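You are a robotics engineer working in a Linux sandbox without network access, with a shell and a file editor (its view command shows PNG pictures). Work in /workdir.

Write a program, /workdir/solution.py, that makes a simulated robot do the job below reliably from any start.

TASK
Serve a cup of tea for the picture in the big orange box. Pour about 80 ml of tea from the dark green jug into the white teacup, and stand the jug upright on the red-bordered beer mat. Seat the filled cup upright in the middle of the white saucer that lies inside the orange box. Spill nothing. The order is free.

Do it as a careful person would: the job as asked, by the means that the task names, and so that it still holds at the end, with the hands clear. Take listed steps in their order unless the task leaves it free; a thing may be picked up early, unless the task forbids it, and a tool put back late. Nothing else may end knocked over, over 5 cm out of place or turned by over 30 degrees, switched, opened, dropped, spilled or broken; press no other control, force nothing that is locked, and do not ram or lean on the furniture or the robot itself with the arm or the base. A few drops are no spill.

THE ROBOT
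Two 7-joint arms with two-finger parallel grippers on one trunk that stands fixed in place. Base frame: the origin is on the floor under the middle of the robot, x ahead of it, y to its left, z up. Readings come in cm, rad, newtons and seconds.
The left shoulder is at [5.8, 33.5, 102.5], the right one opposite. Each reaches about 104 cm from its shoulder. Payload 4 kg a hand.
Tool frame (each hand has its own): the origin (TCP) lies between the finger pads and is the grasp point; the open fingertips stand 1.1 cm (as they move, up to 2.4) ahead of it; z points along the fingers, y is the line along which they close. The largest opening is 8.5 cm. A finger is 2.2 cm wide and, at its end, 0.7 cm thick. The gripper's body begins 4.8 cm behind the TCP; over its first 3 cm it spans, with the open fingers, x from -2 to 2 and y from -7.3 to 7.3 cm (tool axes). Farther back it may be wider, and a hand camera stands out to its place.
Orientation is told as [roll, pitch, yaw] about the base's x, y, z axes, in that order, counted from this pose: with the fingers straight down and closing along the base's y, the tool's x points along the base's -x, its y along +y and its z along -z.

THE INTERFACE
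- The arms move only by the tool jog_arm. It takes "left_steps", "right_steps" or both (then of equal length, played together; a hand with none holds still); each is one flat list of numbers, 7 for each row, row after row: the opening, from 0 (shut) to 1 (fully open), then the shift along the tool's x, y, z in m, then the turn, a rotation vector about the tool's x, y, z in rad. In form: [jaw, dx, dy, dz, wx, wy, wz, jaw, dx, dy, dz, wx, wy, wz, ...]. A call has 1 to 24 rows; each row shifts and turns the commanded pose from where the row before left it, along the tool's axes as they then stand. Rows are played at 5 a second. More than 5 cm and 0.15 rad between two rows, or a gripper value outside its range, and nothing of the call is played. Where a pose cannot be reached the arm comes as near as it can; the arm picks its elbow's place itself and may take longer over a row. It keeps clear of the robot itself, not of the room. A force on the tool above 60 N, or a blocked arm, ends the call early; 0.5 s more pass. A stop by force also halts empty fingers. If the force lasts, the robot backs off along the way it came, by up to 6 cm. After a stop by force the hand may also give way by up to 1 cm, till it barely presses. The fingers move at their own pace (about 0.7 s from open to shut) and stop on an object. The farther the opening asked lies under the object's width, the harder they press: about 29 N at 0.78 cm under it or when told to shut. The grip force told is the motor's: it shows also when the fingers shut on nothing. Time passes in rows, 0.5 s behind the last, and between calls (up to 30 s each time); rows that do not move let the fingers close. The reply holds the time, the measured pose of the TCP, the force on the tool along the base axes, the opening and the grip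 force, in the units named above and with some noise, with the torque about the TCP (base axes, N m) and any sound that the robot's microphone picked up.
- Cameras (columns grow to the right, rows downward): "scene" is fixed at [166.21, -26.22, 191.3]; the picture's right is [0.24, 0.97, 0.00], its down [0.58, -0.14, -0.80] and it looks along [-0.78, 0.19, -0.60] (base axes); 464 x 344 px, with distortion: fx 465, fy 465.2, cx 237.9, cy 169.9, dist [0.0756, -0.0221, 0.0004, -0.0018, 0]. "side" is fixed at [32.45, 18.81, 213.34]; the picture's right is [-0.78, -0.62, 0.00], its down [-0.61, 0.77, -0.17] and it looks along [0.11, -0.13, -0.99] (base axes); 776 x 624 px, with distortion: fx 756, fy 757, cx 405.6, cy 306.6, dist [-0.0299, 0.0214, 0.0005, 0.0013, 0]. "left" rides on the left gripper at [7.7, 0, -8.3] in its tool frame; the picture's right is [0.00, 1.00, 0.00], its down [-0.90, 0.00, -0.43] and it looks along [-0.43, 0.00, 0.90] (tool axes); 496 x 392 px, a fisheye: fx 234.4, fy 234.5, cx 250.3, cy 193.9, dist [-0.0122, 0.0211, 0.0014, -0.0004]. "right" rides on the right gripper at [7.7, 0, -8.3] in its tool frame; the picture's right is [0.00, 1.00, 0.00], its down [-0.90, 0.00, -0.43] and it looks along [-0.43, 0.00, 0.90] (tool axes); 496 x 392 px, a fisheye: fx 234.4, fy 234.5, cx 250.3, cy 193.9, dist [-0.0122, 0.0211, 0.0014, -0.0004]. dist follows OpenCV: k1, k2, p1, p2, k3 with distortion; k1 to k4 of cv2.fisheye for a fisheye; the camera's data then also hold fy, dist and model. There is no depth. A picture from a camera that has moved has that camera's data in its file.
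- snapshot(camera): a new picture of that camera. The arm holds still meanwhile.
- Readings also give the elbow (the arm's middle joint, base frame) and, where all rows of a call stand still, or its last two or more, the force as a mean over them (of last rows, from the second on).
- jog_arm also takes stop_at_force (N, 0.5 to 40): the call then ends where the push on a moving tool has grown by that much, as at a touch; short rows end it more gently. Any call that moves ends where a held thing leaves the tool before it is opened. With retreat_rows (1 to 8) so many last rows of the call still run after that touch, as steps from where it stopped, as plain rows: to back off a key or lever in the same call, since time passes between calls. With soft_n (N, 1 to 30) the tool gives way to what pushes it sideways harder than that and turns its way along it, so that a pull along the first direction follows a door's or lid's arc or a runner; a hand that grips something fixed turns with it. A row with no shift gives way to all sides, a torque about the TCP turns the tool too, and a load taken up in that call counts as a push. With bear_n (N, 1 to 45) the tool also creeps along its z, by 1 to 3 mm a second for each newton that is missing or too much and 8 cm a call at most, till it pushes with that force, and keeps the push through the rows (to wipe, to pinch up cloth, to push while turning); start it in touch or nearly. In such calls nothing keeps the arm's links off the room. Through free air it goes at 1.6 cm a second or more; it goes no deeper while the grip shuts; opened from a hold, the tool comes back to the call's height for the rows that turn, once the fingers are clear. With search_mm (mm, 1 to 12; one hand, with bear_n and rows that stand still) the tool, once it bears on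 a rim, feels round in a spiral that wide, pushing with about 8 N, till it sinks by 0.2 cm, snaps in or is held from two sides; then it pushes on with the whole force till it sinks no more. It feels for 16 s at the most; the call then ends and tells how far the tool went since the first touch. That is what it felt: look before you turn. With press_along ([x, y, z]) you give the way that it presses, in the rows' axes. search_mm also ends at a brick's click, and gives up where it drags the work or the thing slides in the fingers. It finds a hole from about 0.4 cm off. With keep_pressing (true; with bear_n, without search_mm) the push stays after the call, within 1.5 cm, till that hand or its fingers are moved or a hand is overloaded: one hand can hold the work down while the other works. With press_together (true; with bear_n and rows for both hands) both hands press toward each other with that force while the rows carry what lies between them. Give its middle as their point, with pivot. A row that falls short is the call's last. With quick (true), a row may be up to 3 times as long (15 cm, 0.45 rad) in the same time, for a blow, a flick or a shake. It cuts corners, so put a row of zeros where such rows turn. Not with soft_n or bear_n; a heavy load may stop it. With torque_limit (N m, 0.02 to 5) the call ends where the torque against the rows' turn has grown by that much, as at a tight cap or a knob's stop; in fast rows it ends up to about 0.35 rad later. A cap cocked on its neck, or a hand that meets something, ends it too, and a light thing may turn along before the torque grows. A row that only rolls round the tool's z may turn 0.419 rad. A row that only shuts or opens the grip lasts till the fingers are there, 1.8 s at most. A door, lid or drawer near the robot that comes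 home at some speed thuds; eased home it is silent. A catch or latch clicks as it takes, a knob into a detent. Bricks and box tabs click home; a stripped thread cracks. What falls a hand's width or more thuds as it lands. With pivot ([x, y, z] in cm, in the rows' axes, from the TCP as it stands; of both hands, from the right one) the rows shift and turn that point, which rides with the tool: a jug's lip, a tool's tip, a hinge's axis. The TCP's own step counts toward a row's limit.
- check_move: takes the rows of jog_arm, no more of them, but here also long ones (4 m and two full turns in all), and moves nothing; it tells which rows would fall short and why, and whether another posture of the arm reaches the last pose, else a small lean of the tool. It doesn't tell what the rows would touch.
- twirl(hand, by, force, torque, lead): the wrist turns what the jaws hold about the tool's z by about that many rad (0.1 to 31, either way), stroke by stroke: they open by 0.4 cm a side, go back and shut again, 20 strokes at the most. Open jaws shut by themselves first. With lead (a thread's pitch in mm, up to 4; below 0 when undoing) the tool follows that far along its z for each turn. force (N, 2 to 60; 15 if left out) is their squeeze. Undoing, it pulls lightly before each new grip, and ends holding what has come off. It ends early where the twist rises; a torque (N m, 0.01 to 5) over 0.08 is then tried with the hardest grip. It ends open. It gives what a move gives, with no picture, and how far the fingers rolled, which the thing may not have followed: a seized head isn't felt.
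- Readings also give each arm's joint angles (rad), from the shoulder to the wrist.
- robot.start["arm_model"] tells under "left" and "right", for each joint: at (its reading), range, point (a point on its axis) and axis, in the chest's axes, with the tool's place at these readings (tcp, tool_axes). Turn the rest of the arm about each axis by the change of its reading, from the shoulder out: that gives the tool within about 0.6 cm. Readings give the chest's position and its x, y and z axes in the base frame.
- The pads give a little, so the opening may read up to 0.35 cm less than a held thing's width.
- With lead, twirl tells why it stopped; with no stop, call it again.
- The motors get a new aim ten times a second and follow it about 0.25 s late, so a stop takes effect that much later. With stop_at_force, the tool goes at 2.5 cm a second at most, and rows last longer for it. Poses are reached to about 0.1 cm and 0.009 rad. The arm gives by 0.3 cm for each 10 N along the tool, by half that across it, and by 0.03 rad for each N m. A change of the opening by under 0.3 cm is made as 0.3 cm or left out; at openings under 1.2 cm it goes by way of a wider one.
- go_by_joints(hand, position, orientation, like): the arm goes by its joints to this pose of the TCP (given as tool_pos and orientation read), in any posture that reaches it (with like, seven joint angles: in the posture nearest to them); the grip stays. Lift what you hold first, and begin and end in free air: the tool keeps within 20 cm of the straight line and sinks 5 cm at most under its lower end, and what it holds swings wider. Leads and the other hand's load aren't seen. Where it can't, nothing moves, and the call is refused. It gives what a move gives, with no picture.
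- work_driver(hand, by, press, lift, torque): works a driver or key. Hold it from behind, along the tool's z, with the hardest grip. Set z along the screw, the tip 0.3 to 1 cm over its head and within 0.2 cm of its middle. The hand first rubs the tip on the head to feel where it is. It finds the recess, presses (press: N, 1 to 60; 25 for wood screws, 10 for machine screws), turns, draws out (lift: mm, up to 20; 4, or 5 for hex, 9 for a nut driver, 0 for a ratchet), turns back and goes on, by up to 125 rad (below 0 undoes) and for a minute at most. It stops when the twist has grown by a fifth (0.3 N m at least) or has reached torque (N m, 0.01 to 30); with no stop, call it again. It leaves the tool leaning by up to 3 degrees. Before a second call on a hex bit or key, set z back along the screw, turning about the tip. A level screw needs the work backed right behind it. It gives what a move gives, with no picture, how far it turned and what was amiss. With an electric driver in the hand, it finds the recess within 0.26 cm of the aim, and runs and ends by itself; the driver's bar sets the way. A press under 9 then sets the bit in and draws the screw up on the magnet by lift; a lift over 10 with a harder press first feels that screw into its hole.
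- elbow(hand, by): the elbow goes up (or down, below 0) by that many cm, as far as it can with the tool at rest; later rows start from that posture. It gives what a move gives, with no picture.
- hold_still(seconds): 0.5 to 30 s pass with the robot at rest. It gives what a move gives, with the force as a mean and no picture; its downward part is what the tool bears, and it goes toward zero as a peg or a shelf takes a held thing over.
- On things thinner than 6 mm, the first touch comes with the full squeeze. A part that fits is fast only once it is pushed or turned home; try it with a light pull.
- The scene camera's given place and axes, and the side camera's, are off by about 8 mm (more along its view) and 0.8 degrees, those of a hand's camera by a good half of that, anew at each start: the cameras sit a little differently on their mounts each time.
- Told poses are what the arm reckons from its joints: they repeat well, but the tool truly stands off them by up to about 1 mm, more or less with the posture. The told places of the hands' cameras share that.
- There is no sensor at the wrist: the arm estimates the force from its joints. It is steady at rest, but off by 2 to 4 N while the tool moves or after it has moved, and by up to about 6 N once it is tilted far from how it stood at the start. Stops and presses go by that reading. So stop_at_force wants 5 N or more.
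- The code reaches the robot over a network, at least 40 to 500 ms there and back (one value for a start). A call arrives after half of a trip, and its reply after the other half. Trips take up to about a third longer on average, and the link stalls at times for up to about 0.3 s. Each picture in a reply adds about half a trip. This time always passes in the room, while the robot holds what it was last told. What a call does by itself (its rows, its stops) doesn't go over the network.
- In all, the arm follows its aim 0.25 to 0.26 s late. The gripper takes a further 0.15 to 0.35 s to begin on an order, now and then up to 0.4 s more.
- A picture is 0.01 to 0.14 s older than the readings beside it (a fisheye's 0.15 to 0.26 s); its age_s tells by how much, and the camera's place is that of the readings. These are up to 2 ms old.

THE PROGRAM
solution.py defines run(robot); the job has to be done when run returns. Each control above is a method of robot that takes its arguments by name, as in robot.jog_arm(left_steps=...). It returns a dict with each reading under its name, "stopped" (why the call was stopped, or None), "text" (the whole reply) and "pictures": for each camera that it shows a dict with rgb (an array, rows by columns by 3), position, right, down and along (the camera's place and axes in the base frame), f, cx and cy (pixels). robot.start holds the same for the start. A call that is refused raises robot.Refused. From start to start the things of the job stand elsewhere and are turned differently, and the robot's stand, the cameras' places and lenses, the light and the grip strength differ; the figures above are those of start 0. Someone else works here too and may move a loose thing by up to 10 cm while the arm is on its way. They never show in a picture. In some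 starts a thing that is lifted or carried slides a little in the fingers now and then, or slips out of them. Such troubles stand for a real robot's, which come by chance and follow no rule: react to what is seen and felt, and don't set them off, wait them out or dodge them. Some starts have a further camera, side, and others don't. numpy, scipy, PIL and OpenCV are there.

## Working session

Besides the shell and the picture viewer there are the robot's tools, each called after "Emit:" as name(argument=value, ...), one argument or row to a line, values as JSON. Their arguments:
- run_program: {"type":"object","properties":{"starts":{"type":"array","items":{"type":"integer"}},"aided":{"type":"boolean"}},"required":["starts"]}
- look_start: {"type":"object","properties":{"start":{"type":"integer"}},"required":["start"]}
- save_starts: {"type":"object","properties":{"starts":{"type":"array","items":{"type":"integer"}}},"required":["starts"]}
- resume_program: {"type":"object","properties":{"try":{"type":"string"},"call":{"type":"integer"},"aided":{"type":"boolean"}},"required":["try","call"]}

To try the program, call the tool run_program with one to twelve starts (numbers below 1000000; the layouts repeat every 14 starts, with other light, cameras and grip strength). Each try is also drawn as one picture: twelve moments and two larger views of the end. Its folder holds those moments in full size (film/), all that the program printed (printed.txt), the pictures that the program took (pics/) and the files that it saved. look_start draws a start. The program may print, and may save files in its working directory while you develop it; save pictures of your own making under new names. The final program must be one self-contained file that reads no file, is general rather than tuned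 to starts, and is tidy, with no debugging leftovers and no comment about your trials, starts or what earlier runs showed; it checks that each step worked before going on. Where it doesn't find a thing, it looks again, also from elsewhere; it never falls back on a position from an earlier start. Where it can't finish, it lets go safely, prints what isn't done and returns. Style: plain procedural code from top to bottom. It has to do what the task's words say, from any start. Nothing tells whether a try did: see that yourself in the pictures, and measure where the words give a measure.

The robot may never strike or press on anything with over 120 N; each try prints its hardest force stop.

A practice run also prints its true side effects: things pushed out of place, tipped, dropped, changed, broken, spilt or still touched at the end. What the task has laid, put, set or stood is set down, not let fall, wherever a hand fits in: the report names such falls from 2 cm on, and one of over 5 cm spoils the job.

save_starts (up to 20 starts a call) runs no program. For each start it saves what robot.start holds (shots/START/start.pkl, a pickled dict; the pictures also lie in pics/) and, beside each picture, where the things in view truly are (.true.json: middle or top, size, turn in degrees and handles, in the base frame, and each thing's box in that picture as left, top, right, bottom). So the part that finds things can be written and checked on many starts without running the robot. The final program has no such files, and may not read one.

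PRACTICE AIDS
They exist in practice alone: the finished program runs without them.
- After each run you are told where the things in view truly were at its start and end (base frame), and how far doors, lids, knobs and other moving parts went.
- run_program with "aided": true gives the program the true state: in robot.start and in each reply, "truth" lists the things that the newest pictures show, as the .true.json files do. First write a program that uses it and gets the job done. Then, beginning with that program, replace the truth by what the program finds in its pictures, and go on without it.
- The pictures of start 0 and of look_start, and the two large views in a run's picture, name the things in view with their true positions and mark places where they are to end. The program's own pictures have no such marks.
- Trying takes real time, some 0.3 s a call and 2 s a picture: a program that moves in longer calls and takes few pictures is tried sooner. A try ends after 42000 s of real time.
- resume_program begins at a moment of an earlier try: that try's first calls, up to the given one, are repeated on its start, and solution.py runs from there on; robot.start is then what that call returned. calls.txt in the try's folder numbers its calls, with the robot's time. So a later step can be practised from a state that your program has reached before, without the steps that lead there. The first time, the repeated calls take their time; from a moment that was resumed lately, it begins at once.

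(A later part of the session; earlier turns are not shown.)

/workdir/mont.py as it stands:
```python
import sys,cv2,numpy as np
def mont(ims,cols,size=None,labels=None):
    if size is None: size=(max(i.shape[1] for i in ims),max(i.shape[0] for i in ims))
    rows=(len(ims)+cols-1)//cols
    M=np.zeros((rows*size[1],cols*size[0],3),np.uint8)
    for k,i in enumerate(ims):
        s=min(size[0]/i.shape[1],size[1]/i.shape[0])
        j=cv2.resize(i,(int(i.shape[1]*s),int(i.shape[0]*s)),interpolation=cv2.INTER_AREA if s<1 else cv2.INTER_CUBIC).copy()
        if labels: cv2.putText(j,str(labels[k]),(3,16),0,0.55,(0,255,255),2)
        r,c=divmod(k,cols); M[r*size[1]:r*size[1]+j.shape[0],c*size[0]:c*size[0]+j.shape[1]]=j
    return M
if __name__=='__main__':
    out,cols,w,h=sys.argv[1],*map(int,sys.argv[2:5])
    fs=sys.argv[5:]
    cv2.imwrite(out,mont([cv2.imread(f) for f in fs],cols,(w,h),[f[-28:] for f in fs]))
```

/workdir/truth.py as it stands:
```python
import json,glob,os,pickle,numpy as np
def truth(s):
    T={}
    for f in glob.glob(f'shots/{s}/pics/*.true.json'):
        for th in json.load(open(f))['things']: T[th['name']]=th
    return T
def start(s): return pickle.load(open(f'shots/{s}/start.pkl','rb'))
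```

View /workdir/my/a.png

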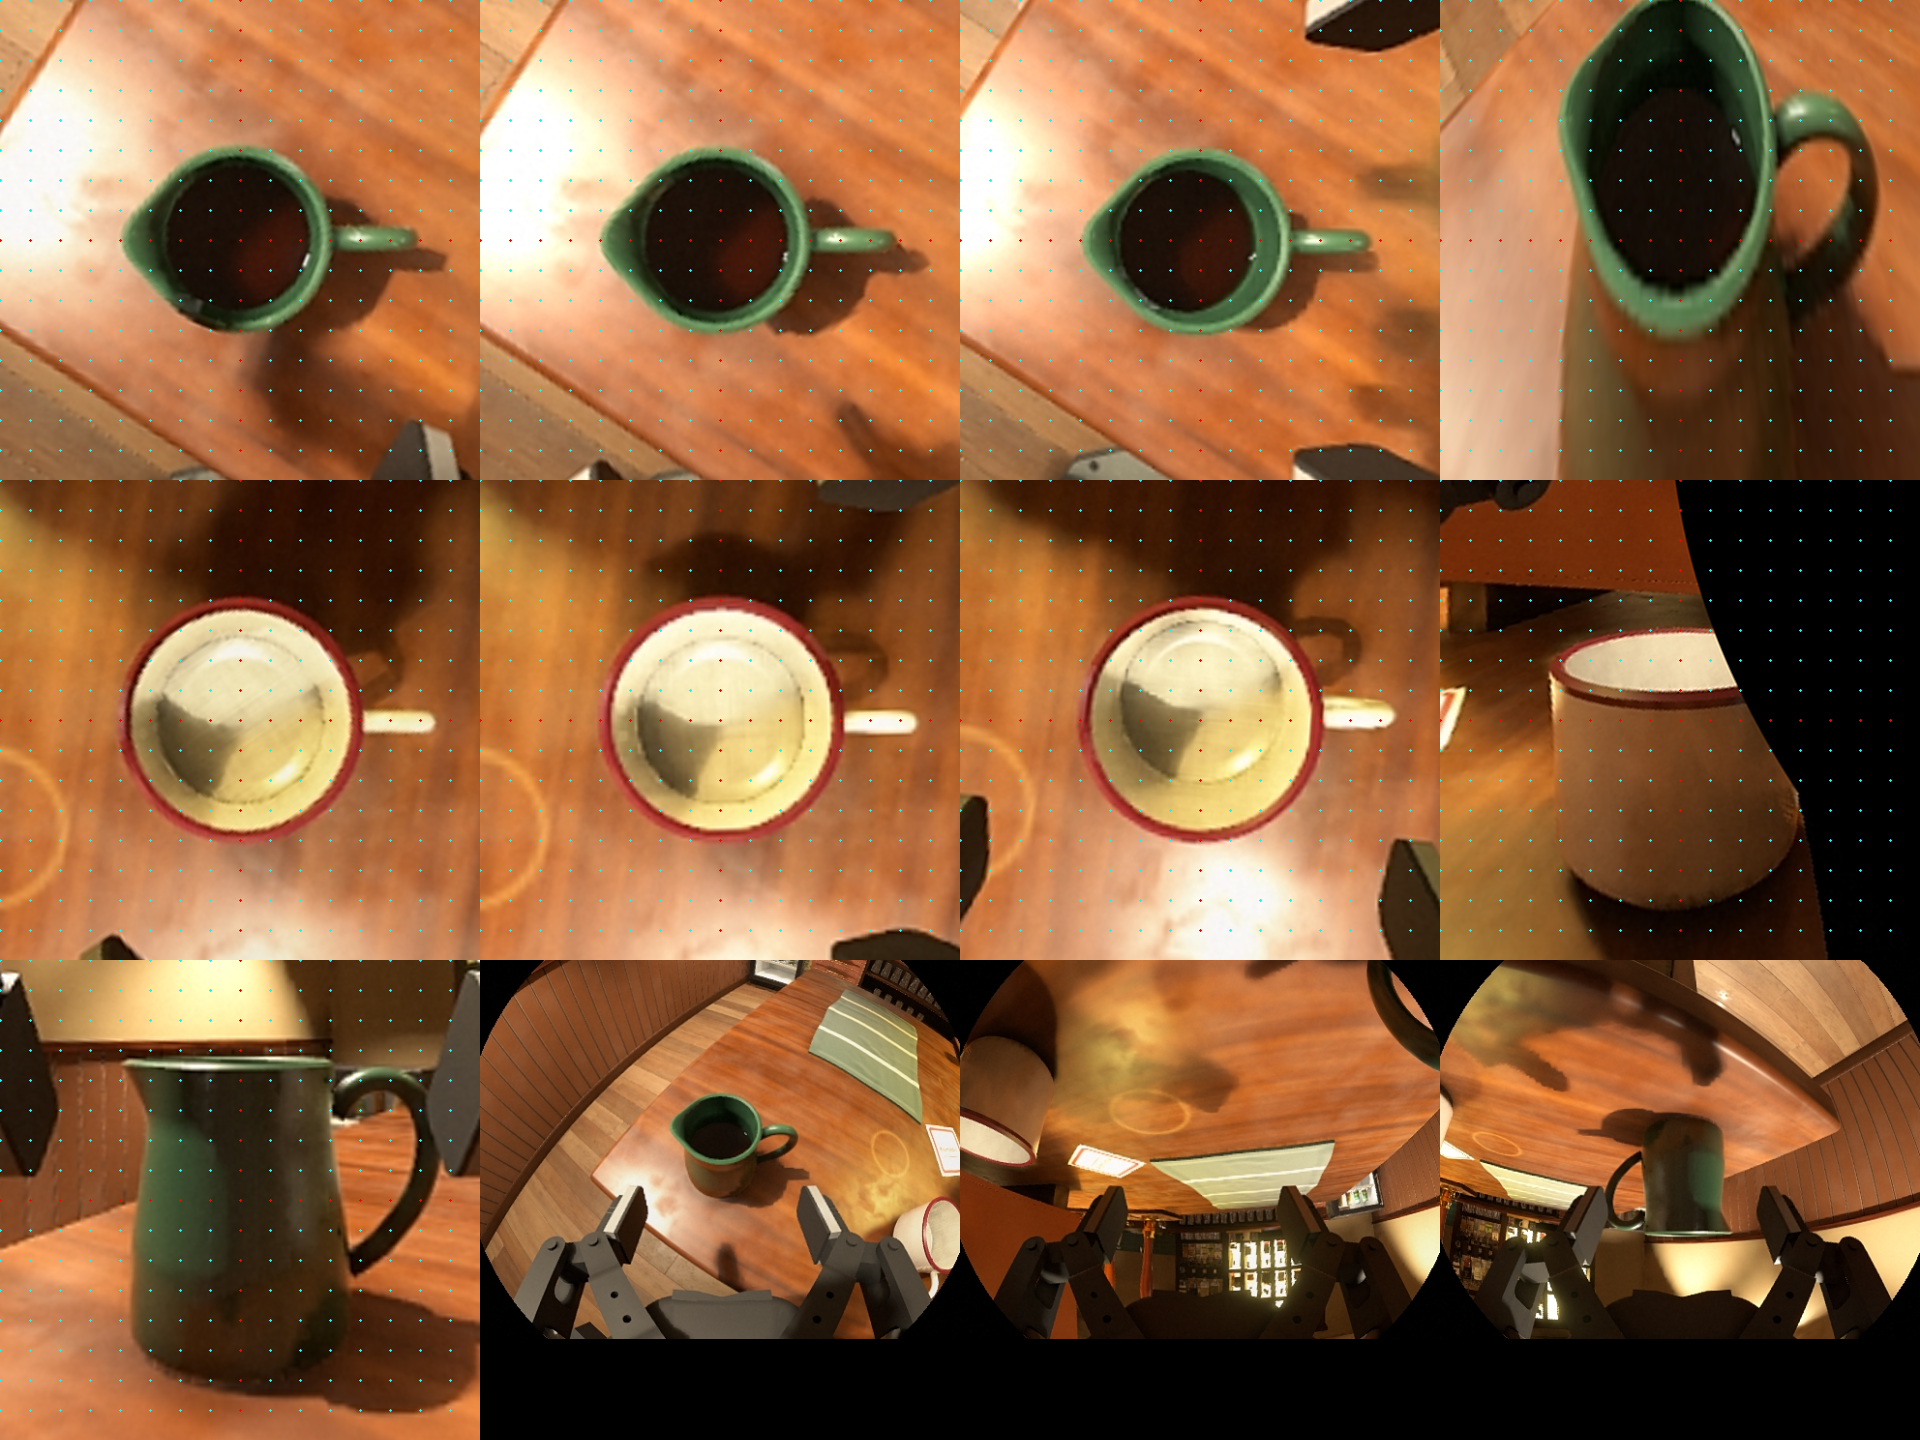

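```bash
cd /workdir
mkdir -p src; cat > src/a_head.py <<'E'
"""Pour 80 ml of tea, stand the jug on the beer mat and seat the cup on the saucer in the box.

Lengths are in cm and angles in rad, in the robot's base frame. A pose is a 4 x 4 matrix.
A thing's own frame has its origin under the middle of its foot and its x axis toward its handle.
"""
import itertools

import cv2
import numpy as np
from scipy.optimize import least_squares
from scipy.sparse.csgraph import dijkstra
from scipy.spatial.transform import Rotation

WANTED_ML = 80.0

# The counter and the box. The box's frame: origin on the counter under the middle of the
# opening that faces the robot, x into the box, y to the left.
COUNTER_Z = 94.0
BOX_DEPTH, BOX_HALF, BOX_WALL = 45.0, 28.5, 1.2
BOX_UNDERSIDE, BOX_FLOOR, BOX_TOP = 5.0, 6.4, 44.9

# The things. Profiles give the radius at heights over the foot.
CUP_HEIGHT, CUP_RADIUS = 6.2, 4.05
CUP_INSIDE = ([0.35, 0.5, 0.9, 6.2], [2.9, 3.3, 3.55, 3.7])
JUG_HEIGHT, JUG_RADIUS = 8.6, 3.65
JUG_INSIDE = ([0.4, 1.0, 2.0, 3.0, 4.0, 5.3, 7.0, 7.6, 8.6], [2.8, 3.25, 3.3, 3.25, 3.12, 2.9, 2.67, 2.65, 2.75])
JUG_LIP = np.array([-3.8, 0.0, 8.55])
MAT_SIDE, MAT_HEIGHT = 9.4, 0.2
SAUCER_RADIUS, SAUCER_HEIGHT, SAUCER_WELL = 7.4, 2.4, 0.8

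HANDS = ("left", "right")
FINGERS_DOWN = np.diag([-1.0, 1.0, -1.0, 1.0])
CARRY_HEIGHT = 1.5


class Trouble(Exception):
    """A step did not work; the job goes on from a new look if it can."""


# ---------------------------------------------------------------- poses

def shift(x=0.0, y=0.0, z=0.0):
    x, y, z = np.broadcast_arrays(x, y, z)
    pose = np.tile(np.eye(4), x.shape + (1, 1))
    pose[..., 0, 3], pose[..., 1, 3], pose[..., 2, 3] = x, y, z
    return pose


def spin(axis, angle):
    """Turn about the x, y or z axis (0, 1 or 2)."""
    pose = np.tile(np.eye(4), np.shape(angle) + (1, 1))
    i, j = (axis + 1) % 3, (axis + 2) % 3
    pose[..., i, i] = pose[..., j, j] = np.cos(angle)
    pose[..., j, i], pose[..., i, j] = np.sin(angle), -np.sin(angle)
    return pose


def upright(x, y, z, yaw):
    return shift(x, y, z) @ spin(2, yaw)


def small_motion(six):
    """Pose from a shift and a rotation vector."""
    pose = shift(*six[:3])
    pose[:3, :3] = Rotation.from_rotvec(six[3:]).as_matrix()
    return pose


def apply(pose, points):
    return points @ np.swapaxes(pose[..., :3, :3], -1, -2) + pose[..., None, :3, 3]


def rotation_vector(turn):
    axis = np.stack([turn[..., 2, 1] - turn[..., 1, 2], turn[..., 0, 2] - turn[..., 2, 0],
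                     turn[..., 1, 0] - turn[..., 0, 1]], -1) / 2
    sine = np.linalg.norm(axis, axis=-1, keepdims=True)
    cosine = (turn[..., 0, 0] + turn[..., 1, 1] + turn[..., 2, 2] - 1)[..., None] / 2
    return axis * np.arctan2(sine, cosine) / np.maximum(sine, 1e-12)


def yaw_of(pose):
    return np.arctan2(pose[..., 1, 0], pose[..., 0, 0])


def tilt_of(pose):
    return np.arccos(np.clip(pose[..., 2, 2], -1, 1))


def wrap(angle):
    return (angle + np.pi) % (2 * np.pi) - np.pi


def apart(a, b):
    """Level distance between two poses."""
    return np.linalg.norm(a[..., :2, 3] - b[..., :2, 3], axis=-1)


def leaning_hand(heading, lean):
    """Tool axes with the fingers leaning from straight down toward heading, the camera on top."""
    return spin(2, heading) @ spin(1, -lean) @ spin(2, np.pi) @ FINGERS_DOWN


def between(a, b, step=1.5, turn=0.06):
    """Poses on the straight way from a (left out) to b."""
    vector = Rotation.from_matrix(a[:3, :3].T @ b[:3, :3]).as_rotvec()
    way = b[:3, 3] - a[:3, 3]
    count = int(max(1, np.ceil(np.linalg.norm(way) / step), np.ceil(np.linalg.norm(vector) / turn)))
    return np.array([shift(*way * k) @ a @ small_motion([0, 0, 0, *vector * k])
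                     for k in np.arange(1, count + 1) / count])


E
cat > src/b_arm.py <<'E'
# ---------------------------------------------------------------- the arms and the room

# Balls (x, y, z, radius) that cover the hand in its tool frame, and the things in theirs.
HAND_BALLS = np.array(
    [(0, 0, -7.3, 2.6), (0, 0, -10.5, 4.2), (0, 0, -15, 4.4), (0, 0, -20, 4.4), (0, 0, -25.5, 4.6),
     (8.3, 0, -9.6, 2.5), (5.6, 2.6, -16, 3.2), (5.6, -2.6, -16, 3.2)]
    + [(0, side * y, z, r) for side in (1, -1)
       for y, z, r in ((4.6, 0.3, 1.3), (4.9, -1.7, 1.4), (5.5, -3.8, 1.9), (5.2, -6.8, 2.4))])
BALLS = {
    "jug": np.array([(0, 0, 2.6, 3.9), (0, 0, 5.0, 3.6), (0, 0, 7.2, 3.4), (-3.0, 0, 8.2, 1.0), (4.8, 0, 6.5, 2.0)]),
    "cup": np.array([(0, 0, 1.6, 4.3), (0, 0, 4.6, 4.4), (5.5, 0, 3.6, 2.1)]),
}
# Balls along the arm: from which joint to which, how far between them, radius.
ARM_BALLS = np.array([(1, 3, 0.0, 6.5), (1, 3, 0.2, 5.2), (1, 3, 0.4, 5.2), (1, 3, 0.6, 5.2), (1, 3, 0.8, 5.5),
                      (1, 3, 1.0, 6.5), (3, 5, 0.25, 5.2), (3, 5, 0.5, 4.6), (3, 5, 0.75, 4.6), (3, 5, 1.0, 5.5)])
# The trunk's post and head, in the chest's frame.
TRUNK_BALLS = np.array([(-8, 0, z, 5.0) for z in range(-20, 50, 7)]
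                       + [(-5, y, 55, 10.0) for y in (-8, 0, 8)])


def read_arm(start, hand):
    model = start["arm_model"][hand]
    chest = shift(*start["chest position"])
    chest[:3, :3] = np.transpose(start["chest axes"])
    points = apply(chest, np.array(model["point"]))
    axes = np.array(model["axis"]) @ chest[:3, :3].T
    axes /= np.linalg.norm(axes, axis=1, keepdims=True)
    twists = np.zeros((7, 4, 4))
    for twist, axis, point in zip(twists, axes, points):
        twist[:3, :3] = np.cross(np.eye(3), axis)
        twist[:3, 3] = np.cross(point, axis)
    tool = shift(*model["tcp"])
    tool[:3, :3] = Rotation.from_matrix(np.transpose(model["tool_axes"])).as_matrix()
    low, high = np.transpose(model["range"])
    low[3] = 0.2  # a straight elbow is no place to work from
    return {"at": np.array(model["at"]), "low": low, "high": high, "points": points, "axes": axes,
            "twists": twists, "tool": chest @ tool,
            "trunk": np.c_[apply(chest, TRUNK_BALLS[:, :3]), TRUNK_BALLS[:, 3]]}


def forward(arm, joints):
    """Tool poses, and the joints' points and axes, for rows of joint angles."""
    frame = np.tile(np.eye(4), (len(joints), 1, 1))
    points, axes = np.empty((2, len(joints), 7, 3))
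    for i, twist in enumerate(arm["twists"]):
        points[:, i] = frame[:, :3, :3] @ arm["points"][i] + frame[:, :3, 3]
        axes[:, i] = frame[:, :3, :3] @ arm["axes"][i]
        angle = (joints[:, i] - arm["at"][i])[:, None, None]
        frame = frame @ (np.eye(4) + np.sin(angle) * twist + (1 - np.cos(angle)) * (twist @ twist))
    return frame @ arm["tool"], points, axes


def joint_step(arm, joints, goal, damping=1e-4):
    """The least change of the joints toward the goal poses, which is how the arm itself moves."""
    tool, points, axes = forward(arm, joints)
    error = np.c_[(goal[..., :3, 3] - tool[:, :3, 3]) / 100,
                  rotation_vector(goal[..., :3, :3] @ np.swapaxes(tool[:, :3, :3], 1, 2))]
    rates = np.concatenate([np.cross(axes, tool[:, None, :3, 3] - points) / 100, axes], 2)
    normal = np.swapaxes(rates, 1, 2) @ rates + damping * np.eye(6)
    return (rates @ np.linalg.solve(normal, error[..., None]))[..., 0]


def miss(tool, goal):
    turn = rotation_vector(goal[..., :3, :3] @ np.swapaxes(tool[..., :3, :3], -1, -2))
    return np.linalg.norm(goal[..., :3, 3] - tool[..., :3, 3], axis=-1) + 20 * np.linalg.norm(turn, axis=-1)


def postures(arm, goals, now, tries=12):
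    """Postures that reach the goal poses: the goals' numbers and the joint angles."""
    which = np.repeat(np.arange(len(goals)), tries)
    offset = goals[which, :2, 3] - arm["points"][1, :2]
    joints = np.random.default_rng(0).normal([0, 0.3, 0, 1.4, 0, 1.2, 0], [0.4, 0.3, 0.7, 0.3, 0.8, 0.6, 1.8],
                                             (len(which), 7))
    joints[:, 0] += np.arctan2(offset[:, 1], offset[:, 0]) * np.sign(arm["axes"][0, 2])
    joints[::tries] = now
    for damping in [1e-2] * 14 + [1e-4] * 10:
        joints = joints + np.clip(joint_step(arm, joints, goals[which], damping), -0.5, 0.5)
        joints = np.clip(wrap(joints), arm["low"] + 0.08, arm["high"] - 0.08)
    good = miss(forward(arm, joints)[0], goals[which]) < 0.1
    return which[good], joints[good]


def arm_balls(tool, points):
    first, last = ARM_BALLS[:, 0].astype(int), ARM_BALLS[:, 1].astype(int)
    links = points[:, first] + (points[:, last] - points[:, first]) * ARM_BALLS[:, 2, None]
    return np.concatenate([links, apply(tool, HAND_BALLS[:, :3])], 1), np.r_[ARM_BALLS[:, 3], HAND_BALLS[:, 3]]


def gap_to_balls(centres, radii, balls):
    square = (centres ** 2).sum(-1)[..., None] - 2 * centres @ balls[:, :3].T + (balls[:, :3] ** 2).sum(-1)
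    return (np.sqrt(np.maximum(square, 0)) - balls[:, 3]).min(-1) - radii


def gap_to_box(box, centres):
    x, y, z = np.moveaxis(apply(np.linalg.inv(box), centres), -1, 0)
    y = np.abs(y)
    outside = np.hypot(np.maximum(y - BOX_HALF, 0), np.maximum(z - BOX_TOP, 0))
    inside = np.minimum(BOX_HALF - BOX_WALL - y, np.minimum(BOX_TOP - BOX_WALL - z, z - BOX_FLOOR))
    return np.hypot(np.maximum(np.maximum(outside, inside), 0), np.maximum(np.maximum(-x, x - BOX_DEPTH), 0))


def gap_to_thing(name, pose, centres):
    x, y, z = np.moveaxis(apply(np.linalg.inv(pose), centres), -1, 0)
    radius, height, handle = (JUG_RADIUS + 0.2, JUG_HEIGHT, 6.7) if name == "jug" else (CUP_RADIUS, CUP_HEIGHT, 7.4)
    level = np.minimum(np.hypot(x, y) - radius, np.hypot(x - np.clip(x, 0, handle - 0.5), y) - 0.5)
    return np.hypot(np.maximum(level, 0), np.maximum(z - height, 0))


E
cat > src/c_cam.py <<'E'
def project(pic,X):
    X=np.asarray(X,float)-pic['position']
    x,y,z=X@pic['right'],X@pic['down'],X@pic['along'];k=pic['dist']
    if pic['model']=='fisheye':
        r=np.hypot(x,y)+1e-12;t=np.arctan2(r,z);t2=t*t
        s=t*(1+t2*(k[0]+t2*(k[1]+t2*(k[2]+t2*k[3]))))/r;u,v=x*s,y*s
    else:
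        x,y=x/z,y/z;r2=x*x+y*y;s=1+r2*(k[0]+r2*(k[1]+r2*k[4]))
        u=x*s+2*k[2]*x*y+k[3]*(r2+2*x*x);v=y*s+k[2]*(r2+2*y*y)+2*k[3]*x*y
    return np.stack([u*pic['f']+pic['cx'],v*pic['fy']+pic['cy']],-1)
E
cat > g2.py <<'E'
for f in ('a_head','b_arm','c_cam'): exec(open(f'src/{f}.py').read())
from truth import *
from mont import mont
ims=[]
for s,c in [(12,'side'),(17,'scene'),(11,'scene'),(6,'side'),(9,'scene'),(3,'side')]:
    d=start(s);pic=d['pictures'][c];k=2 if c=='scene' else 1.2
    im=cv2.resize(np.clip((pic['rgb'][...,::-1]/255.)**0.55*255,0,255).astype(np.uint8),None,fx=k,fy=k)
    B=[]
    for h in HANDS:
        arm=read_arm(d,h);t,p,a=forward(arm,np.array([d[h+'_joint angles']]));cs,rs=arm_balls(t,p);B+=list(np.c_[cs[0],rs])
    B+=list(arm['trunk'])
    for b in B:
        z=(b[:3]-pic['position'])@pic['along']
        if z<15: continue
        u=project(pic,b[:3])*k
        if abs(u).max()<2000: cv2.circle(im,tuple(int(x) for x in u),int(b[3]*pic['f']/z*k),(0,255,0),1)
    ims.append(im)
cv2.imwrite('my/a.png',mont(ims,2,(900,660)))
E
python3 g2.py
```

```text
(no output)
```

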